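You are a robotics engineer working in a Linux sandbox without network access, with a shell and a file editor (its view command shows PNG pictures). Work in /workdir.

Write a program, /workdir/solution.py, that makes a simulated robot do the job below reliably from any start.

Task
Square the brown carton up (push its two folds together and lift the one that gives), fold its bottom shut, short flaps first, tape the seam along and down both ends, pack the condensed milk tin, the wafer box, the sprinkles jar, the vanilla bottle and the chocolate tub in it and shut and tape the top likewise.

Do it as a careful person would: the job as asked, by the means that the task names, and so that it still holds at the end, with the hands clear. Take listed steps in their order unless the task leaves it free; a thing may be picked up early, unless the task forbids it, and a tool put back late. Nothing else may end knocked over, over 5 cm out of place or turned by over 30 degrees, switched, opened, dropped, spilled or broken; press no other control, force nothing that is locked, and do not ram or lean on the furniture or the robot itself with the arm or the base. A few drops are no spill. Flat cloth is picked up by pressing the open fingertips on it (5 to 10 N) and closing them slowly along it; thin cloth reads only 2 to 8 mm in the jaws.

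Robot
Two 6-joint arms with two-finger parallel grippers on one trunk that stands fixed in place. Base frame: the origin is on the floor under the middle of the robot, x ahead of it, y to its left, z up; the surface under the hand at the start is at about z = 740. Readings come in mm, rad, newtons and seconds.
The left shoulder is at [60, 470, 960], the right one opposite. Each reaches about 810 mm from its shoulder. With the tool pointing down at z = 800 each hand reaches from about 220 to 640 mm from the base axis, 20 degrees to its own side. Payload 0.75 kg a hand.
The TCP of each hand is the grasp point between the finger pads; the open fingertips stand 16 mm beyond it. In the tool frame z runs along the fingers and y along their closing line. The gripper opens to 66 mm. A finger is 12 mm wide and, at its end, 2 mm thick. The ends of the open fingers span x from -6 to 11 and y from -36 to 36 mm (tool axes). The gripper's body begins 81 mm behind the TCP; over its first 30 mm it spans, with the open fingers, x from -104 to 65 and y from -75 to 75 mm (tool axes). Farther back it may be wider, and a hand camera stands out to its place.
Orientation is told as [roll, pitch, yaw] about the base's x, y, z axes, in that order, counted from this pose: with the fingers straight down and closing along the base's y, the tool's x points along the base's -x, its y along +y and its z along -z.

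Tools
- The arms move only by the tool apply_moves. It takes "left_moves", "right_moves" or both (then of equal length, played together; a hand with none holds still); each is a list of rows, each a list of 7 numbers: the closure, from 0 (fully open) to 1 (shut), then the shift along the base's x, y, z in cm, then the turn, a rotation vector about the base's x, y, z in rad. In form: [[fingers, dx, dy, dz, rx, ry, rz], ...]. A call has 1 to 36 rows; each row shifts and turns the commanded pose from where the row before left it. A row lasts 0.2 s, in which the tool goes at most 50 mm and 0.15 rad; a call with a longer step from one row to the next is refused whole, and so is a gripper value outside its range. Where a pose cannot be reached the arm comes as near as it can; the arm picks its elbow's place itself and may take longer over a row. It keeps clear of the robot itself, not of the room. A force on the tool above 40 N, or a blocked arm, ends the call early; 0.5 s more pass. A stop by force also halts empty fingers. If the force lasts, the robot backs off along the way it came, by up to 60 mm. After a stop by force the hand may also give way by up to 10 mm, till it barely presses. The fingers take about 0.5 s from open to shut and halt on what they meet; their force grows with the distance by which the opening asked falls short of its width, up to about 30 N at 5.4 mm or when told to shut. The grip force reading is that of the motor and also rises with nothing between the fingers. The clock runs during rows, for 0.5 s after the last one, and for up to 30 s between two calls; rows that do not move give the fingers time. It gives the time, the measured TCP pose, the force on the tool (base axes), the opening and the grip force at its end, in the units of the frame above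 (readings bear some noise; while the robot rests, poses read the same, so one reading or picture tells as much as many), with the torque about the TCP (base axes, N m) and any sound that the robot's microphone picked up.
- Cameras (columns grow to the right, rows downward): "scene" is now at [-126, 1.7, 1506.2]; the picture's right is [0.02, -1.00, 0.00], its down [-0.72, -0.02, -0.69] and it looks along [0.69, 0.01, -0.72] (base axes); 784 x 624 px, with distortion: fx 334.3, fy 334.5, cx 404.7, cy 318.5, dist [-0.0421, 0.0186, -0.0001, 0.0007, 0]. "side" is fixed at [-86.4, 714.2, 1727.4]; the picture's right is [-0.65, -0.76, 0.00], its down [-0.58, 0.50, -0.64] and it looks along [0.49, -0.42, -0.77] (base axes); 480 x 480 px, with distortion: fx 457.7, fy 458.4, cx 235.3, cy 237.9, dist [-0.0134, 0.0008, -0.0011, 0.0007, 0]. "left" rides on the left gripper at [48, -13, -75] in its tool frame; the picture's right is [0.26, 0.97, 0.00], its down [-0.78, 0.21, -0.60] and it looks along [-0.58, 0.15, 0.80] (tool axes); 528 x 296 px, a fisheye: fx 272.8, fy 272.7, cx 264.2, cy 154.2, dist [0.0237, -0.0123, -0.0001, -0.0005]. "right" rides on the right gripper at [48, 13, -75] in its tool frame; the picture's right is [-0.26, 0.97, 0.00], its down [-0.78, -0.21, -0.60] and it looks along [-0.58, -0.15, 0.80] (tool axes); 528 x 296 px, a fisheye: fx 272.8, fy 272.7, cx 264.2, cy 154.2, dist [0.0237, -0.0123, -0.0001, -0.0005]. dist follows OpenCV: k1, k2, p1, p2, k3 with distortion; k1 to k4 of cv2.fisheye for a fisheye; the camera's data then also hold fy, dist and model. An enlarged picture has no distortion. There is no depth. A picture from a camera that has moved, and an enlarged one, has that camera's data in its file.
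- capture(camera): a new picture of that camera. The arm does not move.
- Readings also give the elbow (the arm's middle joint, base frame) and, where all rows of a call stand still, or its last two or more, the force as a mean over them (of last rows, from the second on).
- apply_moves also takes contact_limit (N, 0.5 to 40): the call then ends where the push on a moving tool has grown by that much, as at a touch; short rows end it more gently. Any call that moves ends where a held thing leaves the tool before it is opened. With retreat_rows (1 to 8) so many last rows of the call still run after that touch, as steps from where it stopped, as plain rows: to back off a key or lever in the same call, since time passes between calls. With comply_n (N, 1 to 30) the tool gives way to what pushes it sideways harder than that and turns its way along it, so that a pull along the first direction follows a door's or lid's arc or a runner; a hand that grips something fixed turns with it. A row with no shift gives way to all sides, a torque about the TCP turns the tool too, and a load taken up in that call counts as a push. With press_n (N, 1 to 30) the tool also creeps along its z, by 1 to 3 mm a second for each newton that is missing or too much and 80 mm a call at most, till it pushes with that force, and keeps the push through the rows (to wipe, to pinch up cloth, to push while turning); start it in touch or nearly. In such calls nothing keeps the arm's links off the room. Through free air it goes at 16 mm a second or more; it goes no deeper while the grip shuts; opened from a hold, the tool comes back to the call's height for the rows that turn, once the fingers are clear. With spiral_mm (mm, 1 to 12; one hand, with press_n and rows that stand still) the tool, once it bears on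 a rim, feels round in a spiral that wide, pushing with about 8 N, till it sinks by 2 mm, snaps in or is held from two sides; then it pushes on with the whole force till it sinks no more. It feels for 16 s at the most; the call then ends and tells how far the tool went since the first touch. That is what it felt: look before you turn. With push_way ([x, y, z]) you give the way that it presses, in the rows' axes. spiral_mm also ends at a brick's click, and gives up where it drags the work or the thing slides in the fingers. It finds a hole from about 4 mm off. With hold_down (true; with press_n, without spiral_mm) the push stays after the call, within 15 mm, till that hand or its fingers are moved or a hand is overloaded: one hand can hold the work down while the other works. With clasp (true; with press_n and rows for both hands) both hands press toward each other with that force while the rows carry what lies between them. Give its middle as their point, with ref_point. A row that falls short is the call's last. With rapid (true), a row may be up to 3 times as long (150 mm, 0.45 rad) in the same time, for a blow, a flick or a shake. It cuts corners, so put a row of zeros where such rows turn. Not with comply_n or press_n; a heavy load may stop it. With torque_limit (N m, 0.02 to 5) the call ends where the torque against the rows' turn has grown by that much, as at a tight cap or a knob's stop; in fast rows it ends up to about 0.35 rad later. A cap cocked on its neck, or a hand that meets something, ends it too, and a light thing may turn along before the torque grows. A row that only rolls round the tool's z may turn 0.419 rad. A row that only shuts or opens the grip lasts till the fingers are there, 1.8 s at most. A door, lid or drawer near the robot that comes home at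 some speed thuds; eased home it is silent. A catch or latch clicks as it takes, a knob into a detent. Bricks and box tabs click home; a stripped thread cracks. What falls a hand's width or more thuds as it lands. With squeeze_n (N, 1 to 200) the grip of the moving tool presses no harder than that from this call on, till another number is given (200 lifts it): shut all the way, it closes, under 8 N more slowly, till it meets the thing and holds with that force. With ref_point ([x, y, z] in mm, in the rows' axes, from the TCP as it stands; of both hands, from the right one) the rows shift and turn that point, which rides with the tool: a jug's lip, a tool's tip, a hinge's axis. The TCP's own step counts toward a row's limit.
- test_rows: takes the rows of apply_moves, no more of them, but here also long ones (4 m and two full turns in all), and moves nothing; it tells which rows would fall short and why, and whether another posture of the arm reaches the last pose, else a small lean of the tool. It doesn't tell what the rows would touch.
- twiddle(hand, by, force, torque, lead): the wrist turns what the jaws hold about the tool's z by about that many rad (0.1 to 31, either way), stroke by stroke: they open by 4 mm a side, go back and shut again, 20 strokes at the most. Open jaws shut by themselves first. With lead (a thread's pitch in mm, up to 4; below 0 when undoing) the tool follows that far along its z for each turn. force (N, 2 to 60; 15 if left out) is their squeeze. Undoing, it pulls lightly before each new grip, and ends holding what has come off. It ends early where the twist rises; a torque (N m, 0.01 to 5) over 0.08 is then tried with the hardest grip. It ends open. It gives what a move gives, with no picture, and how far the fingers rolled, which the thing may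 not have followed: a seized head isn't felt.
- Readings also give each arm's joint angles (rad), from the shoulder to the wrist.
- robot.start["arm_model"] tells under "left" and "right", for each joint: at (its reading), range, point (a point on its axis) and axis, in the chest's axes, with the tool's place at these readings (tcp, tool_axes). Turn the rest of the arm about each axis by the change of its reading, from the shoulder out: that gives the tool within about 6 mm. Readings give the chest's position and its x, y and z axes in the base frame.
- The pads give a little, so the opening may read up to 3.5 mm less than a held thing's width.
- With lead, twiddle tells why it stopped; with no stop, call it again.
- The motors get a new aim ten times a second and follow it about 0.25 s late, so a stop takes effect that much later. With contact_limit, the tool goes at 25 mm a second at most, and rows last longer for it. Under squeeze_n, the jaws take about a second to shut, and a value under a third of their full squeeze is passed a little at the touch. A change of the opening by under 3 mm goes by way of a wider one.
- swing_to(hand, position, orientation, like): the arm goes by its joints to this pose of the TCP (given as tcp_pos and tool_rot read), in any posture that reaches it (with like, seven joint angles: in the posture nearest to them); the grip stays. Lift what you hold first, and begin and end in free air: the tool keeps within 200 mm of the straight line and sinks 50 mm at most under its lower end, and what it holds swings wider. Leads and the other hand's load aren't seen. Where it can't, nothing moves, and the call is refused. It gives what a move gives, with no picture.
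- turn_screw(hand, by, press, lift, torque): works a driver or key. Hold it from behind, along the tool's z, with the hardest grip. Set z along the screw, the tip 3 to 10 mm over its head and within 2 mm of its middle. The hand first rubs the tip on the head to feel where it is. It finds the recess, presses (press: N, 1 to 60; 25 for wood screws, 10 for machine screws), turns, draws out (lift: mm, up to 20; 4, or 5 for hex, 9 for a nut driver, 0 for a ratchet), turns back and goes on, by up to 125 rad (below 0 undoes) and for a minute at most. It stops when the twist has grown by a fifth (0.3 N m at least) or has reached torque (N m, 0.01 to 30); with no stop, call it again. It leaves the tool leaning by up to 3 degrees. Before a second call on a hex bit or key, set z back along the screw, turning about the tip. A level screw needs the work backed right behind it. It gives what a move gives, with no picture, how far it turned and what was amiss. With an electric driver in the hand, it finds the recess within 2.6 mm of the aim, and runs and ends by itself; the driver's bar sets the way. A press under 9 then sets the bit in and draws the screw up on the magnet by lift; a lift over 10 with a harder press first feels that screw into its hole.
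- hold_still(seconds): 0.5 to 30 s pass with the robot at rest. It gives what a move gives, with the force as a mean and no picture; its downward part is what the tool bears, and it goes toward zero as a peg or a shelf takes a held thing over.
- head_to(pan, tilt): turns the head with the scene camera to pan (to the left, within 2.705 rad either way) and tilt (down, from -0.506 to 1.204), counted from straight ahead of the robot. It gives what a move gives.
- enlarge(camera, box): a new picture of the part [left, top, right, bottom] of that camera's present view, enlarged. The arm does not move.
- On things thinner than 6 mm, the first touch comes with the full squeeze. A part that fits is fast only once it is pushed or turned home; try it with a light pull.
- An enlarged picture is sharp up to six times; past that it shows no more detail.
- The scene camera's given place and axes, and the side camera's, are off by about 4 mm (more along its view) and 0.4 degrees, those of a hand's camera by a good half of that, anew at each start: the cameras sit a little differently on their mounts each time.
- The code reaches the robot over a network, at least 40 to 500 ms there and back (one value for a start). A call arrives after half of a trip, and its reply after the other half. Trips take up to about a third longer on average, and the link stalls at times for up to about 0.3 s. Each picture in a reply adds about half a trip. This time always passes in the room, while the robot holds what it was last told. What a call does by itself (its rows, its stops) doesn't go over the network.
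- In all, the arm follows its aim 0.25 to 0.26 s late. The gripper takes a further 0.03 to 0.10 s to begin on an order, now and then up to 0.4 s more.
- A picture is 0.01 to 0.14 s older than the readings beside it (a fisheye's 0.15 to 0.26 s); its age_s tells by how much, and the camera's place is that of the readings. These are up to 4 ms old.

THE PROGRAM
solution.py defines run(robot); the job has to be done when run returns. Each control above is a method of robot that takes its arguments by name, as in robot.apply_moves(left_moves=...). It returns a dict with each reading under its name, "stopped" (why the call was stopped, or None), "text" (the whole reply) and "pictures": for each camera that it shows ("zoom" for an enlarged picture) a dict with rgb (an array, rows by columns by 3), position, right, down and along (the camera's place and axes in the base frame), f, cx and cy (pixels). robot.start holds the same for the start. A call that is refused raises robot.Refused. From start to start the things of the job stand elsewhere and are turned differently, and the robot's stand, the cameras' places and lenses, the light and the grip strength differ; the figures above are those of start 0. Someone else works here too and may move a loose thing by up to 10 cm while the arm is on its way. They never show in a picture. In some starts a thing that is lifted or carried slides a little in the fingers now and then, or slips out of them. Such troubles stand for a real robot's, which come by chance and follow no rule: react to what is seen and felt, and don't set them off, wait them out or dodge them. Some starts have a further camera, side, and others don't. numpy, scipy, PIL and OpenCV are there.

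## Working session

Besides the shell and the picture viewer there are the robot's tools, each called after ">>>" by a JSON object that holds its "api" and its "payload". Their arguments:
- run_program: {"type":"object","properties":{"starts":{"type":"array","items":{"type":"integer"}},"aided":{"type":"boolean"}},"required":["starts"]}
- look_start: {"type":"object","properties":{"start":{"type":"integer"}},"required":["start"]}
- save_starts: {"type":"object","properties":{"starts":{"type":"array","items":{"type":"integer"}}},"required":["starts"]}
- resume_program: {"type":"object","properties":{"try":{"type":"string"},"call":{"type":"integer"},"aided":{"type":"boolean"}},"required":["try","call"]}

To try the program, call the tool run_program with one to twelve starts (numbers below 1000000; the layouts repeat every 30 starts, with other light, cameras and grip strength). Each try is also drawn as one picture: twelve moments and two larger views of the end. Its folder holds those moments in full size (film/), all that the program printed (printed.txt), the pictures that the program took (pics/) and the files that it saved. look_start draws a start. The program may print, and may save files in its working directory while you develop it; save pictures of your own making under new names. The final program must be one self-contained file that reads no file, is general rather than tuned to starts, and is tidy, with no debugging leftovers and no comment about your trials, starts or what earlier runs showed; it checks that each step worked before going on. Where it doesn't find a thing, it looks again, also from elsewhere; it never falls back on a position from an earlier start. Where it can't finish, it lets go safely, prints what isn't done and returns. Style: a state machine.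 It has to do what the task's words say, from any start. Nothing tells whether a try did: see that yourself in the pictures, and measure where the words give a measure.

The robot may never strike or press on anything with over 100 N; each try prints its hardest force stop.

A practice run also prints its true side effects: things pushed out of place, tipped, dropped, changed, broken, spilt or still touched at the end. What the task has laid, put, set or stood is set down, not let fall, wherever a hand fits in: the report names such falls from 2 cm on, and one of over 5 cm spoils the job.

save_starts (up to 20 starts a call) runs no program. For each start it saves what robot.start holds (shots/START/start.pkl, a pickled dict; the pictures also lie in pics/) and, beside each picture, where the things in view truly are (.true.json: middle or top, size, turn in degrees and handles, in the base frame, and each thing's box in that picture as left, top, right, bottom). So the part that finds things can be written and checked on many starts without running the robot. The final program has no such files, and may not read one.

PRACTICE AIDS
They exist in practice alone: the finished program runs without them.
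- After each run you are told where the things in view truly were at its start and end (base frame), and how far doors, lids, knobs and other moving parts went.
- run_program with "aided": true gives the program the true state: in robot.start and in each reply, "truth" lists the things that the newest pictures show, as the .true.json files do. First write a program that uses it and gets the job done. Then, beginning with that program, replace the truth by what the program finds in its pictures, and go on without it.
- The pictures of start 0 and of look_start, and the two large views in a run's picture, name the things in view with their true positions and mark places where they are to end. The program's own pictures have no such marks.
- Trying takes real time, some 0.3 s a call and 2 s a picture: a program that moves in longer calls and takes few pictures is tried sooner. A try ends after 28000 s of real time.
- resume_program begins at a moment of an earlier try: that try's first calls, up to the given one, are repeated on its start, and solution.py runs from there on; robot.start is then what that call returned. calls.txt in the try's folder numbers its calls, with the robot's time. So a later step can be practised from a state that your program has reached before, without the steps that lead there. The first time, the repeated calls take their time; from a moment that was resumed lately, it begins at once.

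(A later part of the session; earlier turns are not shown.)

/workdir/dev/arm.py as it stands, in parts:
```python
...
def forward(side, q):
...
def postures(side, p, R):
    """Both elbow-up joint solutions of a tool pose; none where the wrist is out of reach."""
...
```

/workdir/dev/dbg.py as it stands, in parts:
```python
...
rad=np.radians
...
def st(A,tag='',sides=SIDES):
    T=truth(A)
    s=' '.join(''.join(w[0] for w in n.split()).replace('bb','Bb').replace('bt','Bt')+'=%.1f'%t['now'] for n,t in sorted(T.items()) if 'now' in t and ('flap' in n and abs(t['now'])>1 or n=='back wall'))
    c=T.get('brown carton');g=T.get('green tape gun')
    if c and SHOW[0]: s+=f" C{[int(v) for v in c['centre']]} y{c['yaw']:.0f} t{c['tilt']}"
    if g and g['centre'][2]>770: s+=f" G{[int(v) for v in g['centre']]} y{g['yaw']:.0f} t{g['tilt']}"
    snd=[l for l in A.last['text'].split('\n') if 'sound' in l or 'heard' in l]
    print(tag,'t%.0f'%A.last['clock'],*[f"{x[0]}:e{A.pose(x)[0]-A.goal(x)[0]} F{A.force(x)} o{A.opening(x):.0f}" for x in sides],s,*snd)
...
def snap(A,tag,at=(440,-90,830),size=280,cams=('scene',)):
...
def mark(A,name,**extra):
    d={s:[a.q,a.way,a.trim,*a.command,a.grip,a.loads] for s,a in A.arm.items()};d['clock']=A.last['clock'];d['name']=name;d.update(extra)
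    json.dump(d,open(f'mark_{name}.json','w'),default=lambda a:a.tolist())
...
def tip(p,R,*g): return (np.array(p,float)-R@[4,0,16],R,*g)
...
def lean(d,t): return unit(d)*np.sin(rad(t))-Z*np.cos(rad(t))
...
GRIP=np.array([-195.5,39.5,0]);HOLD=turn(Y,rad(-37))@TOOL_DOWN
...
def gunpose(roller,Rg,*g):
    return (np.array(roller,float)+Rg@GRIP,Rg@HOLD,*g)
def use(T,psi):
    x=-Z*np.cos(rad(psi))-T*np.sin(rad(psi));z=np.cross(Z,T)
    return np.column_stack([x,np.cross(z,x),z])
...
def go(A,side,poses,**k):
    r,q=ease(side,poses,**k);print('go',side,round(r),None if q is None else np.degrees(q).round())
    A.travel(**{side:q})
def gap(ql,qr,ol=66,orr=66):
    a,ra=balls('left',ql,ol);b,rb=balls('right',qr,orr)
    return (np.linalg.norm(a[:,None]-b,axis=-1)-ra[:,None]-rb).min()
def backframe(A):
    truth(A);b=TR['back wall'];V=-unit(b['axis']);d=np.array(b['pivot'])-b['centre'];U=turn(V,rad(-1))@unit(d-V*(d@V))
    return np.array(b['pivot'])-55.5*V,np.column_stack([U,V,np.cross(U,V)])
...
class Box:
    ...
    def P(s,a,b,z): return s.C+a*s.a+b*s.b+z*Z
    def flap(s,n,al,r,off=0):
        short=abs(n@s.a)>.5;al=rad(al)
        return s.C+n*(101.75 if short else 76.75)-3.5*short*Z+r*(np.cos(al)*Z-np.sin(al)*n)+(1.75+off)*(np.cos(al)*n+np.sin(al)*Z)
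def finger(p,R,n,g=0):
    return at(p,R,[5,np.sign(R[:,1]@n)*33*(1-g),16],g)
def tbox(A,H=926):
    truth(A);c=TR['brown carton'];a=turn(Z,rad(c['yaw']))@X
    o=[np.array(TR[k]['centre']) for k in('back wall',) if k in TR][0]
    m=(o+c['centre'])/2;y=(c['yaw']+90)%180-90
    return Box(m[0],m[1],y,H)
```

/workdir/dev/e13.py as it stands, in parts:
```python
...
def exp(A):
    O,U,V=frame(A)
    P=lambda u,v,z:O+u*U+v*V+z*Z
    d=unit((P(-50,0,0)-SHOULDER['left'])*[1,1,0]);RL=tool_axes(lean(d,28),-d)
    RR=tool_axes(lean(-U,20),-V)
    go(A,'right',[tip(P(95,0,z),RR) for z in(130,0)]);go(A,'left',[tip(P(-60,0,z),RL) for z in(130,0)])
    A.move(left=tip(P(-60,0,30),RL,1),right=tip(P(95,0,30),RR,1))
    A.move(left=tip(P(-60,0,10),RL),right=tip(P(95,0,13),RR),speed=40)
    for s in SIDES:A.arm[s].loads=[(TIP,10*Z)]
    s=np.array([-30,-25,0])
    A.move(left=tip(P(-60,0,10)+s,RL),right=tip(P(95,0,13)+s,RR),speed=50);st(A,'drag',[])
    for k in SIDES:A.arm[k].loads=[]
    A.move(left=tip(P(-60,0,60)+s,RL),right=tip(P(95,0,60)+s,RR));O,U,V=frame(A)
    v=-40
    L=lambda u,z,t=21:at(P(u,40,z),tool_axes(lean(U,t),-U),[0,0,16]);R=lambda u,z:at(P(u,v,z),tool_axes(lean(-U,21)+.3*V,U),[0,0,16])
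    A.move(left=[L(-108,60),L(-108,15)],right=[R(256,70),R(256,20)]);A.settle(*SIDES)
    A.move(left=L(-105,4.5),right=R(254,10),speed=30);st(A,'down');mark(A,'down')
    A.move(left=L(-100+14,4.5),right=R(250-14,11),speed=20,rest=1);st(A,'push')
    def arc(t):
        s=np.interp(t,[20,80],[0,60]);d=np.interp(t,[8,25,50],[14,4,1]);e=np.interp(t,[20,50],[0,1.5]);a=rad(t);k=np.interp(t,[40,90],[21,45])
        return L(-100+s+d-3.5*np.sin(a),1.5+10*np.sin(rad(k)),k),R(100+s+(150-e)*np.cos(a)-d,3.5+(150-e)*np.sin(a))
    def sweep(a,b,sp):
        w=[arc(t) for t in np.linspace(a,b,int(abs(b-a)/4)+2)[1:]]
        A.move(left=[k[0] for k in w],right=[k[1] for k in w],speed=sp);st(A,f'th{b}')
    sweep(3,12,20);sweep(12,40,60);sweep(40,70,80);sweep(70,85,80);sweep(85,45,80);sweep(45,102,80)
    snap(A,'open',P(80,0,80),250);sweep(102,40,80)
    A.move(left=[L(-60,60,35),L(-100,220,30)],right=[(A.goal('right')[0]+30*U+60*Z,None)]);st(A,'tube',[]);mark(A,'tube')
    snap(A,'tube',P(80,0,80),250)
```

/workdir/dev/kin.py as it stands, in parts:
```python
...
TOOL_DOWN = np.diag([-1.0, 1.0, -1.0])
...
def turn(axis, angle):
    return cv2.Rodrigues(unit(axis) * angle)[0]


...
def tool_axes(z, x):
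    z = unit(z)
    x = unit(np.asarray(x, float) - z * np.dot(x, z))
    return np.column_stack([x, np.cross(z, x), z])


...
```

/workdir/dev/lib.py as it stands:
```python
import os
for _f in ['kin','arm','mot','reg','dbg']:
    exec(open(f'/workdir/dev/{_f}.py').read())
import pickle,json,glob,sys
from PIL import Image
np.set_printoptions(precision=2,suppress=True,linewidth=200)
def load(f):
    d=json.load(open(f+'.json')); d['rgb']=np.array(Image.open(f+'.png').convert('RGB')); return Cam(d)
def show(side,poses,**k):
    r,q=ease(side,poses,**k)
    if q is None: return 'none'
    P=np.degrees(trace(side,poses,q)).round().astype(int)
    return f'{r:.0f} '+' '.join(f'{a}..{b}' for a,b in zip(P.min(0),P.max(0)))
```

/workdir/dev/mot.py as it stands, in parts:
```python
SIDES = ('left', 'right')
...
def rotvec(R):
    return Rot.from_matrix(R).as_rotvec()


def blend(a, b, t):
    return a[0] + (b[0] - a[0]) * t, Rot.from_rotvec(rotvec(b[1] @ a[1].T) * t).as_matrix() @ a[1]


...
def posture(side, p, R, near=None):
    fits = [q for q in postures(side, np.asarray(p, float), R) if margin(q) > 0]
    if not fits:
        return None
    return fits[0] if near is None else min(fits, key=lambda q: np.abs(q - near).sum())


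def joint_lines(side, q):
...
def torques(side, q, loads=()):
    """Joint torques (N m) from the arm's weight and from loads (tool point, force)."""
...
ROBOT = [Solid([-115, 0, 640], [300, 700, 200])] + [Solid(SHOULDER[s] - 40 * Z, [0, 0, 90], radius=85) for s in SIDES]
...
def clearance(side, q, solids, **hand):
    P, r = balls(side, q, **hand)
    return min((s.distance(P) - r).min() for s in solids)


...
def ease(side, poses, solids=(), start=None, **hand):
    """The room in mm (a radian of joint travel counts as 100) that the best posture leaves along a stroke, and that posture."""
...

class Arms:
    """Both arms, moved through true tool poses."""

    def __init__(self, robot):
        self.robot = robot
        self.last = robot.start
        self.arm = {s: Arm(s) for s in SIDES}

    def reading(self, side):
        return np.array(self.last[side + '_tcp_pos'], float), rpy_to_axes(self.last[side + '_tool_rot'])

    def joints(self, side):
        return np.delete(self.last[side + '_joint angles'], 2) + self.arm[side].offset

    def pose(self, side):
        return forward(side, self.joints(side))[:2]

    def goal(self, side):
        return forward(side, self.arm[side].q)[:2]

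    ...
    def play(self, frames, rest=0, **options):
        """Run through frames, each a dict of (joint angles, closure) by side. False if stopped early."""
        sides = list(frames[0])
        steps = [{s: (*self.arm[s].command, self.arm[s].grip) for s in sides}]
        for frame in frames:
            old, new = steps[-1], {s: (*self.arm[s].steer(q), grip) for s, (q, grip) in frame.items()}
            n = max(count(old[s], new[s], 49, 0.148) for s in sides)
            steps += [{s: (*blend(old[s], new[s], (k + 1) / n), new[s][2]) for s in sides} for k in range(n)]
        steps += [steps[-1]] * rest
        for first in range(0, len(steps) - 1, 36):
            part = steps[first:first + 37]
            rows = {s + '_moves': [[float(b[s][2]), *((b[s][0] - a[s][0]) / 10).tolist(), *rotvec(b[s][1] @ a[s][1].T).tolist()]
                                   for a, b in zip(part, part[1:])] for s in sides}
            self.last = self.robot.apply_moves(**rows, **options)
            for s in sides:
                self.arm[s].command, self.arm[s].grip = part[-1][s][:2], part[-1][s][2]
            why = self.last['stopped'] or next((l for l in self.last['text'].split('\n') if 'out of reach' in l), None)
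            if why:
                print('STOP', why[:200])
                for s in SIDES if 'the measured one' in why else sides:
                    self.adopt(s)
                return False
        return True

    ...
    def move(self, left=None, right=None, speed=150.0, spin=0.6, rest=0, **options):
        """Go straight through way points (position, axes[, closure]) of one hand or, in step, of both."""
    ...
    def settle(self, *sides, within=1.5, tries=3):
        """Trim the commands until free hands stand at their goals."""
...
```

View /workdir/v/a.jpg

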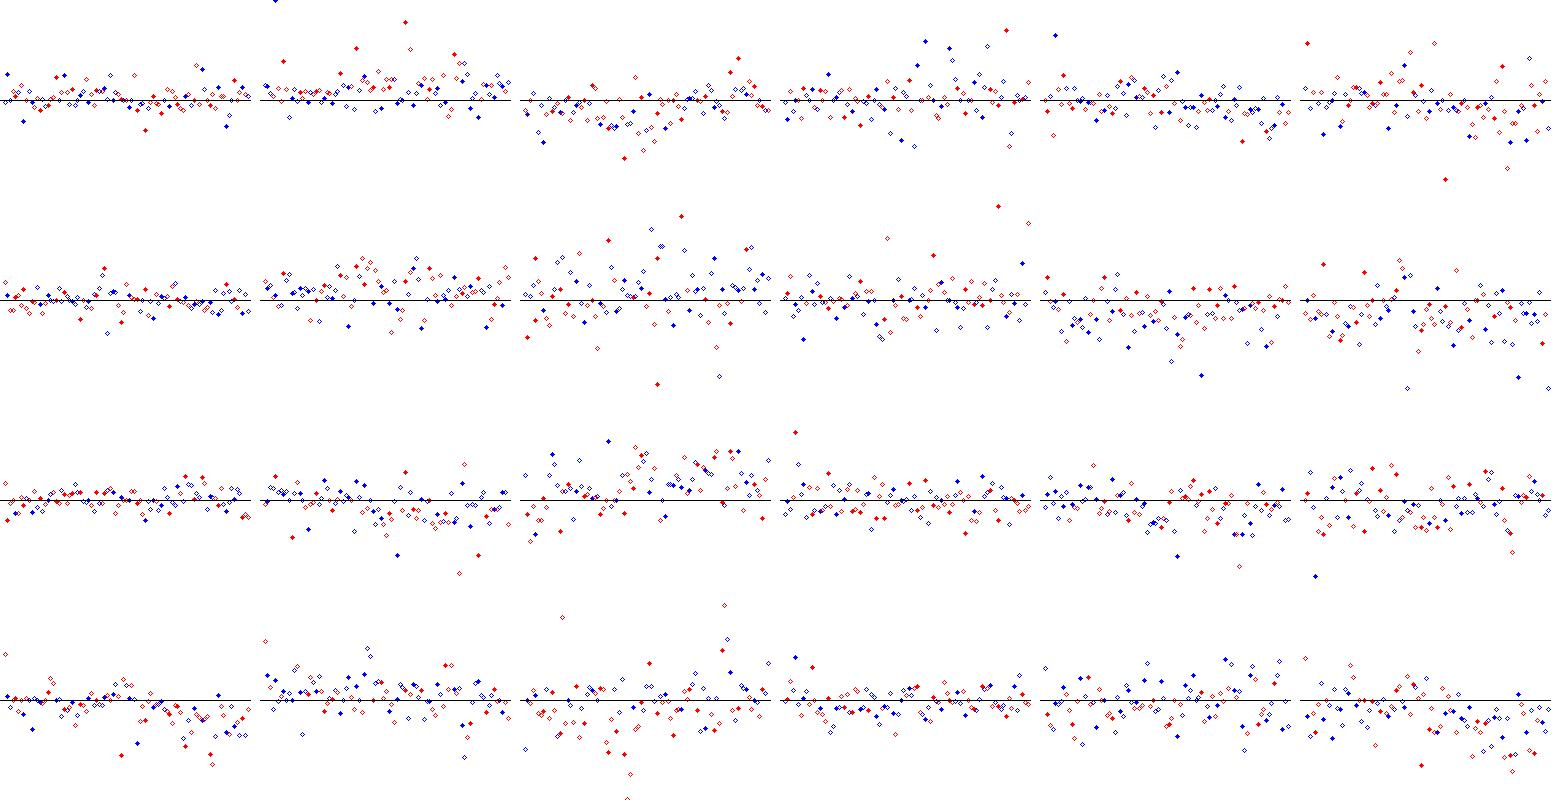

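```bash
cd /workdir; cat > dev/f4.py <<'E'
import sys; sys.path.insert(0,'/workdir/dev')
from lib import *
im=np.full((2*240,6*260,3),255,np.uint8);row=0
for f in sorted(glob.glob('/workdir/runs/030*/log.pkl')):
  for side in SIDES:
    D=[]
    for s,cmd,q,F,M,way,qg in pickle.load(open(f,'rb')):
        if s!=side: continue
        qc=posture(s,*cmd,q);ax,pts,p,R=joint_lines(s,q);pg,Rg=forward(s,qg)[:2]
        D.append([(q-qc)*1e3,((np.cross(p-pts,F)/1000+M)*ax).sum(1),torques(s,q),way,np.r_[p-pg,rotvec(R@Rg.T)*1e3]])
    D=np.array(D);e=D[:,4]
    print(side,'std',e.std(0),'diff',np.diff(e,axis=0).std(0)/1.41,'by kind',[e[k::3,:3].std().round(1) for k in range(3)],'end',e[-20:].mean(0))
    for j in range(6):
        sc=[80,20,40,200,200,600][j]
        for d in D: cv2.circle(im,(j*260+130+int(d[1,j]*sc),(row//2)*240+120+60*(j==1)-int(d[0,j]*[8,3,4,5,5,5][j])),2,[(255,0,0),(0,0,255)][int(d[3,j]>0)],-1)
    row+=1
Image.fromarray(im).save('/workdir/v/a.jpg')
E
python3 dev/f4.py | sed 's/  */ /g'
```

```text
left std [0.81 0.86 1.11 2.89 4.02 2.98] diff [0.82 0.81 0.98 2.74 4.26 3.04] by kind [np.float64(1.1), np.float64(1.2), np.float64(0.9)] end [ 0.46 -0.7 -1.27 -0.52 0.2 -1.08]
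right std [1. 0.85 1.51 3.06 5.19 2.95] diff [0.94 0.82 1.55 3.18 5.27 3. ] by kind [np.float64(1.3), np.float64(1.4), np.float64(1.4)] end [ 0.1 0.18 -1.19 0.11 0.3 2.29]
left std [1.19 0.92 1.48 2.52 3.8 2.82] diff [1.02 0.8 1.43 2.54 3.89 2.89] by kind [np.float64(1.2), np.float64(1.4), np.float64(1.1)] end [-0.61 0.11 -0.54 0.8 -0.2 0.64]
right std [1. 1.36 1.06 2.92 3.73 2.84] diff [0.94 0.94 1.07 2.77 3.52 2.83] by kind [np.float64(1.2), np.float64(1.4), np.float64(1.3)] end [ 0.64 -2.01 -0.23 0.5 -0.01 1.39]
```

View /workdir/v/a.jpg

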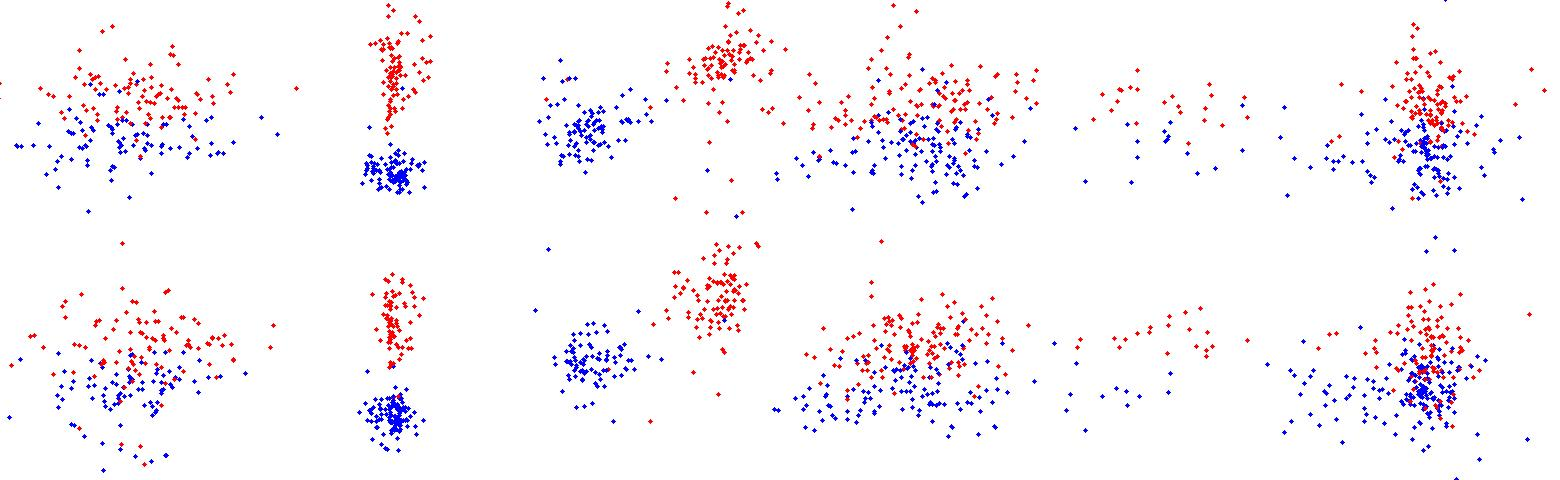

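```bash
cd /workdir
python3 - <<'E'
s=open('dev/mot.py').read()
old=s[s.index("            rows = {s + '_moves'"):s.index("            why = self.last['stopped']")]
new='''            rows = {s + '_moves': [self.arm[s].row(*step[s]) for step in part] for s in sides}
            self.last = self.robot.apply_moves(**rows, **options)
'''
s=s.replace(old,new).replace("part = steps[first:first + 37]","part = steps[first + 1:first + 37]")
s=s.replace('''

class Arms:''','''
    def row(self, p, R, grip):
        """The row that takes the command to this pose."""
        shift, spin = np.round((p - self.command[0]) / 10, 2), np.round(rotvec(R @ self.command[1].T), 3)
        self.command, self.grip = (self.command[0] + 10 * shift, Rot.from_rotvec(spin).as_matrix() @ self.command[1]), grip
        return [float(grip), *shift.tolist(), *spin.tolist()]


class Arms:''').replace("49, 0.148","49, 0.147")
open('dev/mot.py','w').write(s)
s=open('dev/e13.py').read()
s=s.replace("[-30,-25,0]","[-72,-35,0]").replace(";A.settle(*SIDES)","").replace("P(u,40,z),tool_axes(lean(U,t),-U)","P(u,v,z),tool_axes(lean(U,t)+.15*V,-U)").replace("R(250-14,11)","R(250-14,10)")
open('dev/e13.py','w').write(s)
E
dev/mk e13.py
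```

```text
(no output)
```

>>> {"api": "run_program", "payload": {"starts": [0], "aided": true}}

```text
start 0: the program ran to its end; ended at 45 s after 21 calls; force stops 0; side effects: none; picture: runs/031_start0/film.png
truly, at the start (base frame, mm): brown carton middle [493.0, -44.0, 742.0], turned -94.0 degrees; condensed milk tin middle [359.0, 205.0, 773.0], turned -3.0 degrees; brown carton inside top [444.0, -40.0, 818.0], turned -94.0 degrees; wafer box middle [442.0, 154.0, 780.0], turned 74.0 degrees; sprinkles jar middle [618.0, 144.0, 777.0], turned -4.0 degrees; vanilla bottle middle [548.0, 143.0, 781.0], turned 172.0 degrees; chocolate tub middle [643.0, 233.0, 767.0], turned 63.0 degrees; brown carton left bottom flap middle [405.0, -12.0, 748.0], turned to 0.0 degrees (shut 90.0, open 0.0); brown carton front bottom flap middle [399.0, -37.0, 742.0], turned to 0.0 degrees (shut 90.0, open 0.0); brown carton back bottom flap middle [388.0, -186.0, 751.0], turned to 0.0 degrees (shut 90.0, open 0.0); brown carton left wall middle [495.0, -19.0, 748.0], turned to 2.0 degrees (shut 90.0, open 0.0); brown carton back wall middle [481.0, -193.0, 751.0], turned to 178.0 degrees (shut 90.0, open 0.0); brown carton left top flap middle [585.0, -26.0, 748.0], turned to 0.0 degrees (shut 90.0, open 0.0); brown carton front top flap middle [587.0, -51.0, 742.0], turned to 0.0 degrees (shut 90.0, open 0.0); brown carton back top flap middle [575.0, -201.0, 751.0], turned to 0.0 degrees (shut 90.0, open 0.0); yellow pudding basin middle [465.0, 510.0, 776.0], turned -90.0 degrees
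truly, at the end (base frame, mm): brown carton middle [447.0, -99.0, 742.0], turned -95.0 degrees; condensed milk tin middle [359.0, 205.0, 773.0], turned -3.0 degrees; brown carton inside top [398.0, -95.0, 818.0], turned -95.0 degrees; wafer box middle [442.0, 154.0, 780.0], turned 74.0 degrees; sprinkles jar middle [618.0, 144.0, 777.0], turned -4.0 degrees; vanilla bottle middle [548.0, 143.0, 781.0], turned 172.0 degrees; chocolate tub middle [643.0, 233.0, 767.0], turned 63.0 degrees; brown carton back bottom flap middle [344.0, -204.0, 845.0], turned to 0.2 degrees (shut 90.0, open 0.0); brown carton right bottom flap middle [345.0, -249.0, 792.0], turned to 0.5 degrees (shut 90.0, open 0.0); brown carton back wall middle [438.0, -211.0, 845.0], turned to 138.6 degrees (shut 90.0, open 0.0); brown carton right wall middle [434.0, -256.0, 792.0], turned to 41.4 degrees (shut 90.0, open 0.0); green tape gun middle [445.0, -399.0, 769.0], turned 7.0 degrees; brown carton left bottom flap middle [361.0, -47.0, 794.0], turned to 0.7 degrees (shut 90.0, open 0.0); brown carton left wall middle [451.0, -54.0, 795.0], turned to 41.4 degrees (shut 90.0, open 0.0); brown carton right top flap middle [524.0, -263.0, 792.0], turned to -0.0 degrees (shut 90.0, open 0.0); brown carton back top flap middle [531.0, -219.0, 845.0], turned to 0.0 degrees (shut 90.0, open 0.0)
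truly, parts that move: brown carton left bottom flap turns from 90 (shut) to 0 (open) degrees: 0 at the start, 0 to 0.7 on the way, 0.7 at the end; brown carton front bottom flap turns from 90 (shut) to 0 (open) degrees: 0 at the start, 0 to 0.3 on the way, 0.3 at the end; brown carton back bottom flap turns from 90 (shut) to 0 (open) degrees: 0 at the start, 0 to 0.2 on the way, 0.2 at the end; brown carton left wall turns from 90 (shut) to 0 (open) degrees: 2 at the start, 2 to 95.9 on the way, 41.4 at the end; brown carton back wall turns from 90 (shut) to 0 (open) degrees: 178 at the start, 84.1 to 178 on the way, 138.6 at the end; brown carton left top flap turns from 90 (shut) to 0 (open) degrees: 0 at the start, 0 to 0 on the way, 0 at the end; brown carton front top flap turns from 90 (shut) to 0 (open) degrees: 0 at the start, 0 to 1 on the way, 1 at the end; brown carton back top flap turns from 90 (shut) to 0 (open) degrees: 0 at the start, 0 to 0 on the way, 0 at the end
```

```bash
cd /workdir; dev/last 4 450
```

```text
/workdir/runs/031_start0
go right 40 [31. 33. 77. 19. 59. 27.]
go left 29 [46. 42. 64. 1. 46. -1.]
drag t15 bw=178.0 C[434, -74, 742] y-96 t0
down t21 l:e[1.4 -0.6 0.3] F[-4.3 5.3 1.8] o0 r:e[-1.6 -6.7 -2.5] F[-2.9 -1. 2.5] o0 bw=178.0 C[432, -74, 742] y-95 t0
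push t23 l:e[8.2 11.2 -1.1] F[-8. 22.6 9.8] o0 r:e[1.6 -19.9 -6.3] F[-4.7 -15.4 3.1] o0 bw=178.0 C[435, -78, 742] y-96 t0
th12 t25 l:e[7.6 9.6 -1.3] F[5.2 4.2 0. ] o0 r:e[7.8 -17.3 -4.9] F[0.1 -11.6 -2.1] o0 bw=169.7 C[437, -75, 742] y-95 t0
th40 t27 l:e[11.3 11. -1. ] F[-2.9 14. 3.8] o0 r:e[11.8 -6.7 2.8] F[-1. -6.8 -2.6] o0 bw=151.0 C[439, -84, 750] y-95 t4
th70 t30 l:e[4.5 3.7 -1.1] F[0.7 1.9 4.3] o0 r:e[9.3 1. 3.3] F[1.3 -2.5 -2.3] o0 bw=107.9 C[430, -120, 744] y-95 t1
th85 t31 l:e[3.9 2.5 -1. ] F[1.3 1.7 2.6] o0 r:e[8.8 2.7 3.7] F[-3.3 -4.2 0.1] o0 bw=92.1 C[429, -130, 745] y-95 t1
th45 t34 l:e[1.7 2.4 -1.5] F[-0.6 2.6 -4.9] o0 r:e[8.5 -2.7 3.6] F[0.1 -2.7 5.7] o0 bw=132.7 C[429, -98, 742] y-95 t0
th102 t38 l:e[8.4 8.1 -0.8] F[-1.9 14.4 4.1] o0 r:e[15.6 -11.8 2.9] F[-4.3 -25.1 5. ] o0 bw=84.1 C[449, -124, 742] y-89 t0
th40 t42 l:e[1.3 -0.2 1.4] F[-2.5 2.3 -1.5] o0 r:e[7.6 -1.8 2.3] F[0.5 0.1 3.6] o0 bw=138.2 C[449, -97, 742] y-95 t0
tube t44 bw=138.6 C[447, -99, 742] y-95 t0
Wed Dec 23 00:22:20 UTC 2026
```

View /workdir/v/a.jpg

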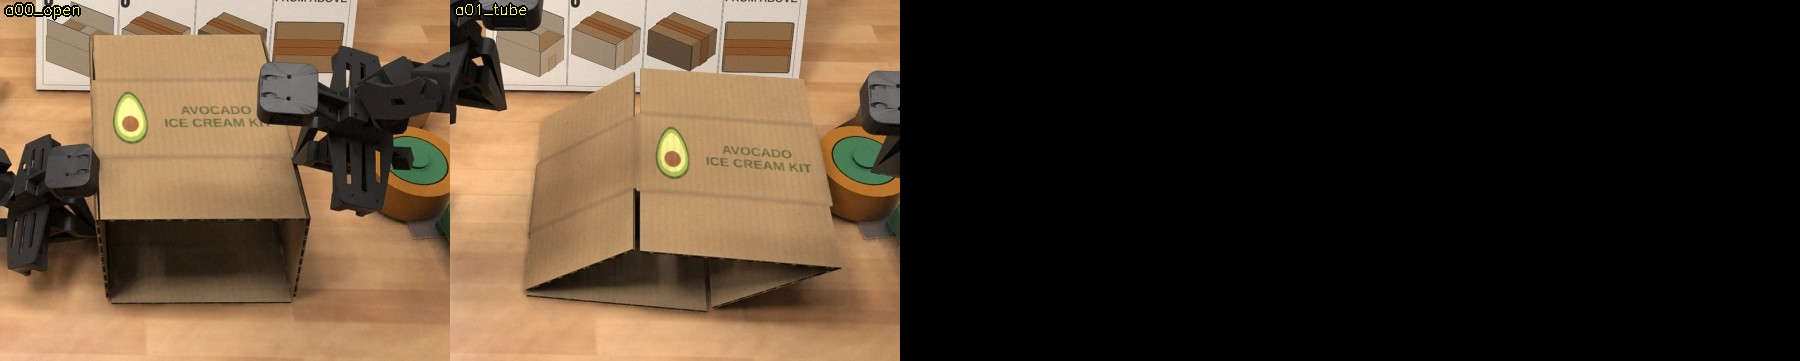

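```bash
cd /workdir
cat > dev/f5.py <<'E'
import sys; sys.path.insert(0,'/workdir/dev')
from lib import *
np.set_printoptions(precision=0)
for s,cmd,q,F,M,way,qg in pickle.load(open(glob.glob(f'/workdir/runs/{sys.argv[1]}*/log.pkl')[0],'rb')):
    if s==sys.argv[2]: print(np.degrees(q),(q-qg)*1e3,way,forward(s,q)[0]-forward(s,qg)[0],F)
E
python3 dev/f5.py 031 right | sed 's/\[ */[/g; s/\.//g; s/  */ /g'
```

```text
[30 34 76 21 61 27] [-1 6 -14 -8 9 5] [-1 1 1 1 -1 -1] [2 -0 1] [1 1 3]
[30 43 81 25 48 21] [-3 1 1 4 -2 -6] [-1 1 1 1 -1 -1] [0 -1 -0] [1 1 2]
[30 44 82 27 46 19] [-5 -0 6 11 -3 -15] [-1 1 1 1 -1 -1] [-0 -2 -1] [1 0 4]
[31 33 105 32 35 13] [-3 3 -2 -5 -3 2] [1 -1 1 1 -1 -1] [2 -2 -1] [8 2 2]
[32 27 104 28 41 18] [3 0 -6 -3 -0 1] [1 -1 -1 -1 1 1] [1 2 1] [-0 -0 -4]
[17 16 143 101 13 -168] [3 -7 9 -7 -4 -2] [-1 1 1 1 -1 -1] [-3 -1 0] [0 1 1]
[17 18 142 109 12 -175] [0 -1 2 3102 401 -3092] [1 1 -0 -1 -1 1] [-2 1 0] [-3 -1 2]
[20 19 141 113 8 -174] [-21 7 3 3143 319 -3124] [1 1 -1 1 1 1] [1 -12 -4] [-5 -15 3]
[20 14 140 84 8 -146] [-20 12 -1 3133 299 -3136] [1 -1 -1 -1 0 1] [3 -10 -4] [0 -12 -2]
[21 1 138 34 18 -94] [-16 2 -5 3122 623 -3125] [1 -1 -1 -1 -1 1] [4 -5 0] [-1 -7 -3]
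[28 -3 131 18 26 -72] [1 3 -4 3122 896 -3124] [1 -1 -1 -1 -1 1] [2 -1 -0] [1 -2 -2]
[32 -1 128 13 27 -64] [1 3 -2 3128 942 -3126] [1 1 -1 -1 -1 1] [2 -0 -0] [-3 -4 0]
[22 -1 137 30 19 -89] [-1 -5 3 3121 676 -3123] [-1 1 1 1 1 -1] [1 -2 1] [0 -3 6]
[36 3 122 7 28 -54] [-38 -3 3 3115 956 -3137] [1 1 -1 -1 -0 1] [9 -16 -1] [-4 -25 5]
[22 1 138 34 18 -94] [2 -1 2 3127 618 -3127] [-1 1 1 1 1 -1] [-0 -1 -0] [0 0 4]
[15 -10 136 26 32 -89] [-1 8 -5 3144 1113 -3142] [-1 -1 -1 -1 -1 1] [2 0 -1] [1 1 -5]
```

```bash
cd /workdir; python3 - <<'E'
s=open('dev/mot.py').read()
s=s.replace('''            why = self.last['stopped']''','''            for s in sides:
                if np.abs(self.joints(s) - self.arm[s].q)[3:].sum() > 5 and first + 37 >= len(steps):
                    print('FLIP', s)
                    self.arm[s].q = posture(s, *self.goal(s), self.joints(s))
            why = self.last['stopped']''')
open('dev/mot.py','w').write(s)
E
cat > dev/t1.py <<'E'
from lib import *
def tape(B):
    T=-B.a;g=lambda a,z,psi:gunpose(B.P(a,0,z),use(T,psi))
    return [g(140,-60,0),g(115,-60,0),g(115,14,0),g(0,14,20),g(-115,14,55),g(-115,-65,55),g(-120,-65,30)]
def f(x):return '  -' if x<-99 else '%3d'%x
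for yaw in(-30,-45,-60,-75,-90):
  for x in(370,410):
    out=[]
    for y in(-110,-160,-210):
        B=Box(x,y,yaw,926);a,b=B.a,B.b
        r1=max(ease('right',[tip(B.P(-30,77,30),tool_axes(lean(-a,t),a))])[0] for t in(0,15,30))
        RR=tool_axes(lean(b,8),-b);r3=ease('right',[finger(B.flap(a,0,110,25),RR,a),finger(B.flap(a,90,67),RR,a)])[0]
        RL=tool_axes(lean(a,45),-a);r4=ease('left',[finger(B.flap(b,al,r,o)-60*a,RL,b) for al,r,o in((-10,100,20),(90,43,0))])[0]
        r6=ease('right',tape(B))[0];r7=ease('right',tape(Box(x,y,yaw,851)))[0]
        r8=max(ease('left',[tip(B.P(0,55,-73),tool_axes(lean(turn(Z,rad(d))@X,45),Y))])[0] for d in(-60,-90))
        out.append(''.join(map(f,(r1,r3,r4,r6,r7,r8))))
    print(yaw,x,' | '.join(out))
E
cd dev; python3 t1.py
```

```text
-30 370  40 40 40  -  - 40 |  40 40 40  -  - 36 |  40 40 12  -  - 28
-30 410   - 40 40  -  - 40 |  40 40 40  -  - 30 |  40 40  -  -  - 17
-45 370  40 40 39  -  - 40 |  40 40 40  -  - 30 |  40 40 40  -  - 21
-45 410   - 40 38  -  - 35 |  40 40 40  -  - 32 |  40 40 34  -  -  5
-60 370  40 40 23  -  - 40 |  40 40 34  -  - 32 |  40 40 40  -  - 11
-60 410  31 40 27  -  - 28 |  40 40 38  -  - 25 |  40 40 23  -  -  -
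-75 370  40 40 34  -  - 35 |  40 40 40  -  - 29 |  40 40  -  -  -  -
-75 410  40 40 40  -  - 31 |  40 40 29  -  - 17 |  40 40  -  -  -  -
-90 370  40 40 40  -  - 29 |  40 40  -  -  - 22 |  40 40  -  -  -  -
-90 410  40 40  -  -  - 32 |  40 40  -  -  -  6 |  40 40  -  -  -  -
```

```bash
cd /workdir; cat > dev/t2.py <<'E'
from lib import *
np.set_printoptions(precision=0)
def tape(B):
    T=-B.a;g=lambda a,z,psi:gunpose(B.P(a,0,z),use(T,psi))
    return [g(115,-60,0),g(115,14,0),g(0,14,20),g(-115,14,55),g(-115,-65,55),g(-120,-65,30)]
for B in(Box(410,-160,-30,926),Box(410,-160,0,926),Box(410,-160,0,851),Box(450,-200,-70,926)):
    print(*[ (lambda q:str(np.degrees(q[0]).astype(int))+'%.0f'%clearance('right',q[0],ROBOT) if q else '-')(postures('right',*p)) for p in tape(B)])
E
cd dev; python3 t2.py | sed 's/\[ */[/g; s/  */ /g'
```

```text
[13 11 89 50 49 108]199 [13 10 76 43 58 121]200 [44 -12 105 1 31 154]216 [95 1 108 -77 62 -137]192 [95 8 116 -85 60 -120]120 [78 -7 119 -66 36 -131]178
[16 36 50 51 78 102]175 [16 44 20 50 92 119]173 [28 -8 100 48 54 90]217 [90 -38 143 -76 30 -154]99 [90 -28 154 -111 32 -114]60 [54 -30 138 42 18 95]124
[16 37 62 54 70 91]175 [16 36 50 51 78 102]175 [28 -5 112 58 45 75]192 [90 -29 154 -109 31 -116]63 [90 -9 161 -137 47 -80]18 [54 -21 148 111 13 24]80
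[13 -8 115 14 21 162]191 [13 -11 103 8 35 168]218 [52 0 92 -47 54 -140]215 [77 46 36 -69 91 -156]172 [77 47 51 -70 86 -143]139 [70 23 76 -60 68 -126]185
```

```bash
cd /workdir; cat > dev/t2.py <<'E'
from lib import *
H2=turn(Y,rad(-48))@TOOL_DOWN@turn(Z,np.pi)
def tape(B,H):
    T=-B.a;g=lambda a,z,psi:(B.P(a,0,z)+use(T,psi)@GRIP,use(T,psi)@H)
    return [g(130,-60,0),g(115,14,0),g(0,14,20),g(-115,14,50),g(-115,-65,50),g(-120,-65,30)]
def f(x):return '  -' if x<-99 else '%3d'%x
for yaw in(45,30,15,0,-15,-30,-45,-60,-75):
    out=[]
    for x in(400,470):
      for y in(-60,-130,-200):
        out.append(''.join(f(min(ease('right',tape(Box(x,y,yaw,h),H))[0] for h in(926,851))) for H in(HOLD,H2)))
    print('%3d'%yaw,' |'.join(out))
E
cd dev; python3 t2.py
```

```text
 45   -  - |  -  - |  -  - |  -  - |  -  - |  -  -
 30   -  - |  -  - |  -  - |  -  - |  -  - |  -  -
 15   -  - |  -  - |  -  - |  -  - |  -  - |  -  -
  0   -  - |  -  - |  -  - |  -  - |  -  - |  -  -
-15   -  - |  - 34 |  - 31 |  -  - |  -  - |  -  -
-30   - 40 |  - 40 |  - 40 |  -  - |  - 28 |  - 38
-45   -  - |  - 40 |  - 40 |  -  - |  - 40 |  - 40
-60   -  - |  -  - |  - 36 |  -  - |  -  - |  - 40
-75   -  - |  -  - |  -  - |  -  - |  -  - |  -  -
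```

```bash
cd /workdir
cat > dev/e16.py <<'E'
def exp(A):
    A.move(right=(None,None));F,W=backframe(A);U,V,N=W.T
    b=rad(30);e=V*np.cos(b)-Z*np.sin(b);R=tool_axes(e,U);edge=F-137*U-75*V+1.75*Z
    G=lambda d,*g:tip(edge+d*e,R,*g)
    go(A,'right',[tip(edge-30*e+60*Z,R),G(-30),G(45)])
    A.move(right=[G(-30,0),G(45,0)],speed=80);st(A,'in',['right']);p=A.goal('right')[0]
    A.move(right=[(p+45*t*Z,R,t) for t in np.linspace(.1,1,8)],rest=2);st(A,'pinch',['right'])
    B=Box(405,-160,-45,926);a,b=B.a,B.b
    R1=tool_axes(-Z,a);S=lambda z,al=0,*g:tip(B.flap(b,al,30,-1.75)-37*a+z*Z,turn(a,rad(al))@R1,*g)
    m=blend((p,R),S(40),.4)
    A.move(right=[(p+[20,0,140],R),(np.r_[m[0][:2],1010],m[1]),S(40)],rest=2);st(A,'hang',['right']);F,W=backframe(A);print(F-B.P(100,75,40),W.T@np.column_stack([a,-Z,b])*57)
    snap(A,'hang',B.C-50*Z,250)
    A.move(right=[S(15),S(0)],speed=40);st(A,'stand',['right']);mark(A,'stand')
    RL=tool_axes(lean(a,55),-a)
    Lp=lambda al,off=0,r=50:tip(B.flap(-a,al,r,off)+10*b,RL,0)
    go(A,'left',[Lp(0,120,90),Lp(0,30),Lp(45),Lp(90)])
    A.move(left=[Lp(0,110),Lp(0,3)],speed=60);st(A,'touch',[])
    for al in(15,30,45,60,75,90):
        A.move(left=Lp(al,3),speed=40);st(A,f'al{al}',[])
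    st(A,'');snap(A,'one',B.C,200);mark(A,'one')
    A.move(left=[Lp(105,3,45),Lp(115,3,45)],speed=40);st(A,'over',['left'])
    A.move(left=[Lp(90,3),Lp(45,20),Lp(0,40)],speed=60);st(A,'free',[])
E
dev/mk e16.py 31 tube
```

```text
/workdir/runs/031_start0 ['20', '44.4', 's', 'apply_moves'] 44.4
```

>>> {"api": "resume_program", "payload": {"try": "031_start0", "call": 20, "aided": true}}

```text
start 0: the program ran to its end; ended at 78 s after 19 calls; force stops 0; side effects: kit box back bottom is still touched; picture: runs/032_start0/film.png
truly, at the start (base frame, mm): brown carton middle [493.0, -44.0, 742.0], turned -94.0 degrees; condensed milk tin middle [359.0, 205.0, 773.0], turned -3.0 degrees; brown carton inside top [444.0, -40.0, 818.0], turned -94.0 degrees; wafer box middle [442.0, 154.0, 780.0], turned 74.0 degrees; sprinkles jar middle [618.0, 144.0, 777.0], turned -4.0 degrees; vanilla bottle middle [548.0, 143.0, 781.0], turned 172.0 degrees; chocolate tub middle [643.0, 233.0, 767.0], turned 63.0 degrees; brown carton left bottom flap middle [405.0, -12.0, 748.0], turned to 0.0 degrees (shut 90.0, open 0.0); brown carton front bottom flap middle [399.0, -37.0, 742.0], turned to 0.0 degrees (shut 90.0, open 0.0); brown carton back bottom flap middle [388.0, -186.0, 751.0], turned to 0.0 degrees (shut 90.0, open 0.0); brown carton left wall middle [495.0, -19.0, 748.0], turned to 2.0 degrees (shut 90.0, open 0.0); brown carton back wall middle [481.0, -193.0, 751.0], turned to 178.0 degrees (shut 90.0, open 0.0); brown carton left top flap middle [585.0, -26.0, 748.0], turned to 0.0 degrees (shut 90.0, open 0.0); brown carton front top flap middle [587.0, -51.0, 742.0], turned to 0.0 degrees (shut 90.0, open 0.0); brown carton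 back top flap middle [575.0, -201.0, 751.0], turned to 0.0 degrees (shut 90.0, open 0.0); yellow pudding basin middle [465.0, 510.0, 776.0], turned -90.0 degrees
truly, at the end (base frame, mm): brown carton middle [346.0, -213.0, 872.0], turned -45.0 degrees; condensed milk tin middle [359.0, 205.0, 773.0], turned -3.0 degrees; brown carton inside top [400.0, -159.0, 921.0], turned -45.0 degrees; wafer box middle [442.0, 154.0, 780.0], turned 74.0 degrees; sprinkles jar middle [618.0, 144.0, 777.0], turned -4.0 degrees; vanilla bottle middle [548.0, 143.0, 781.0], turned 172.0 degrees; chocolate tub middle [643.0, 233.0, 767.0], turned 63.0 degrees; brown carton back bottom flap middle [458.0, -109.0, 965.0], turned to 1.3 degrees (shut 90.0, open 0.0); brown carton left bottom flap middle [355.0, -116.0, 936.0], turned to 70.6 degrees (shut 90.0, open 0.0); brown carton left wall middle [330.0, -89.0, 871.0], turned to 87.2 degrees (shut 90.0, open 0.0); brown carton back wall middle [459.0, -109.0, 872.0], turned to 92.8 degrees (shut 90.0, open 0.0); brown carton front bottom flap middle [346.0, -213.0, 965.0], turned to -0.0 degrees (shut 90.0, open 0.0); brown carton right bottom flap middle [475.0, -232.0, 962.0], turned to 0.4 degrees (shut 90.0, open 0.0); brown carton right wall middle [475.0, -233.0, 872.0], turned to 87.2 degrees (shut 90.0, open 0.0); brown carton left top flap middle [330.0, -89.0, 782.0], turned to -1.3 degrees (shut 90.0, open 0.0); brown carton back top flap middle [459.0, -109.0, 778.0], turned to 0.5 degrees (shut 90.0, open 0.0)
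truly, parts that move: brown carton left bottom flap turns from 90 (shut) to 0 (open) degrees: 0 at the start, 0 to 105.4 on the way, 70.6 at the end; brown carton front bottom flap turns from 90 (shut) to 0 (open) degrees: 0 at the start, 0 to 0.3 on the way, -0 at the end; brown carton back bottom flap turns from 90 (shut) to 0 (open) degrees: 0 at the start, -10 to 1.5 on the way, 1.3 at the end; brown carton left wall turns from 90 (shut) to 0 (open) degrees: 2 at the start, 2 to 95.9 on the way, 87.2 at the end; brown carton back wall turns from 90 (shut) to 0 (open) degrees: 178 at the start, 84.1 to 178 on the way, 92.8 at the end; brown carton left top flap turns from 90 (shut) to 0 (open) degrees: 0 at the start, -1.4 to 0 on the way, -1.3 at the end; brown carton front top flap turns from 90 (shut) to 0 (open) degrees: 0 at the start, 0 to 2.6 on the way, 1.4 at the end; brown carton back top flap turns from 90 (shut) to 0 (open) degrees: 0 at the start, -0.3 to 0.5 on the way, 0.5 at the end
```

```bash
cd /workdir; dev/last 2 450
```

```text
/workdir/runs/032_start0
FLIP right
go right -8 [83. 12. 124. -69. 68. 41.]
in t52 r:e[0.3 0.6 0.7] F[-0.9 -3.4 2.9] o66 bw=138.6 C[447, -99, 742] y-95 t0
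pinch t54 r:e[2. -1.1 0.6] F[0.7 1.8 -2.6] o3 Bbf=-10.0 bw=153.2 ftf=2.6 C[435, -83, 769] y-96 t13
hang t58 r:e[-0.6 0.9 -0. ] F[-13.8 -17. -7. ] o2 Bbf=-1.3 bw=137.6 ftf=1.4 ltf=-1.4 C[307, -110, 892] y-41 t89
[2.6 5.1 -12.5] [[56.9 -0.9 3.4]
 [0.8 57. 1.6]
 [-3.5 -1.6 56.9]]
stand t61 r:e[-2.7 1.5 15.2] F[3.8 3. 8.1] o2 Bbf=1.3 bw=136.9 C[303, -108, 872] y-43 t90
go left 29 [78. 2. 111. -60. 31. 77.]
touch t67 Bbf=1.4 bw=95.8 lbf=6.0 ltf=-1.4 C[340, -206, 871] y-44 t90
al15 t68 Bbf=1.5 bw=91.5 lbf=10.1 ltf=-1.4 C[349, -215, 871] y-44 t90
al30 t69 Bbf=1.5 bw=91.4 lbf=20.3 ltf=-1.4 C[351, -217, 871] y-44 t90
al45 t70 Bbf=1.5 bw=91.2 lbf=33.8 ltf=-1.4 C[352, -217, 871] y-44 t90
al60 t72 Bbf=1.5 bw=91.2 lbf=50.7 ltf=-1.4 C[352, -218, 871] y-44 t90
al75 t72 Bbf=1.5 bw=91.2 lbf=67.5 ltf=-1.4 C[352, -218, 871] y-44 t90
al90 t74 Bbf=1.5 bw=91.2 lbf=81.6 ltf=-1.4 C[352, -218, 871] y-44 t90
 t74 l:e[0.5 -2.1 9.9] F[-4.2 7. 5. ] o66 r:e[2.4 -3.6 15.5] F[2.9 0.7 2.8] o3 Bbf=1.5 bw=91.2 lbf=81.6 ltf=-1.4 C[352, -218, 871] y-44 t90
over t75 l:e[3. -2. 12.1] F[1.7 -3.5 8.9] o66 Bbf=1.4 bw=92.7 lbf=105.4 ltf=-1.4 C[348, -214, 872] y-44 t90
free t78 Bbf=1.3 bw=92.8 lbf=70.6 ltf=-1.3 C[346, -213, 872] y-45 t90
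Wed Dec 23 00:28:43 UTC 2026
```

View /workdir/v/a.jpg

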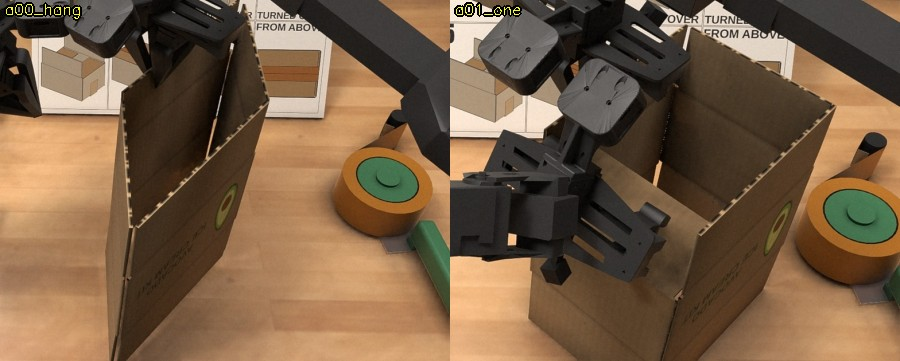

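```bash
cd /workdir
cat > dev/e17.py <<'E'
def exp(A):
    A.move(right=(None,None));B=tbox(A,927);a,b=B.a,B.b
    RL=tool_axes(lean(a,55),-a);Lp=lambda al,off=0,r=50:tip(B.flap(-a,al,r,off),RL,0)
    A.move(left=Lp(108,3,45),speed=40)
    A.move(right=(None,None,.5),rest=2);A.move(right=(A.goal('right')[0]+70*Z+25*a-10*b,tool_axes(lean(-a,10),a)));st(A,'off',[])
    B=tbox(A,927);a,b=B.a,B.b
    RR=tool_axes(lean(b,8),-b);Rp=lambda al,off=0,r=60:finger(B.flap(a,al,r,off)-b*20,RR,a)
    A.move(right=[Rp(0,25,110),Rp(0,15)])
    A.move(right=[Rp(al) for al in(0,15,30,45)],speed=50);st(A,'45',[])
    A.move(right=[Rp(60),Rp(75,0,63),Rp(90,0,66)],speed=50);st(A,'90',[])
    B=tbox(A,927);a,b=B.a,B.b
    A.move(right=tip(B.P(0,-20,-14),RR),speed=30);st(A,'span')
    RL2=tool_axes(lean(a,45),-a);Lb=lambda al,off=0,r=60:finger(B.flap(b,al,r,off)-65*a,RL2,b)
    A.move(left=[Lp(90,20),Lp(0,30,100)]);st(A,'L off',[]);mark(A,'span')
    A.move(left=[Lb(0,20,100),Lb(0,15)]);print(gap(A.joints('left'),A.joints('right')))
    for al in(15,30,50,70,90):
        A.move(left=[Lb(al-10,0,60-al/7),Lb(al,0,60-al/6)],speed=40);st(A,f'b{al}',[])
    st(A,'');snap(A,'back',B.C,180)
    A.move(right=(A.goal('right')[0]+110*Z,None),left=Lb(90,0,45));A.move(left=[Lb(90,50,45),tip(B.P(-120,40,90),RL2)]);st(A,'rest',[])
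    B=tbox(A,927);a,b=B.a,B.b
    A.move(left=[tip(B.P(-50,35,60),RL2,1),tip(B.P(-50,35,0),RL2)],speed=60);st(A,'hold',['left'])
    RF=tool_axes(lean(b,40),-b);Rf=lambda al,off=0,r=60:tip(B.flap(-b,al,r,off)+30*a,RF,0)
    go(A,'right',[Rf(0,30,110),Rf(0,20),Rf(90)])
    A.move(right=[Rf(0,20)]+[Rf(al,3) for al in(0,15,30,45)],speed=50);st(A,'f45',[])
    A.move(right=[Rf(al,3,55) for al in(60,75,90,97)],speed=50);st(A,'f90')
    A.move(right=[Rf(90,80)],left=tip(B.P(-50,35,70),RL2));st(A,'rest',[])
    A.move(right=([380,-400,1050],TOOL_DOWN),left=tip(B.P(-200,100,90),RL2,0))
    snap(A,'rest',B.C,180,('scene','side'));mark(A,'folded')
E
dev/mk e17.py 32 one
```

```text
/workdir/runs/032_start0 ['36', '73.6', 's', 'apply_moves'] 73.6
```

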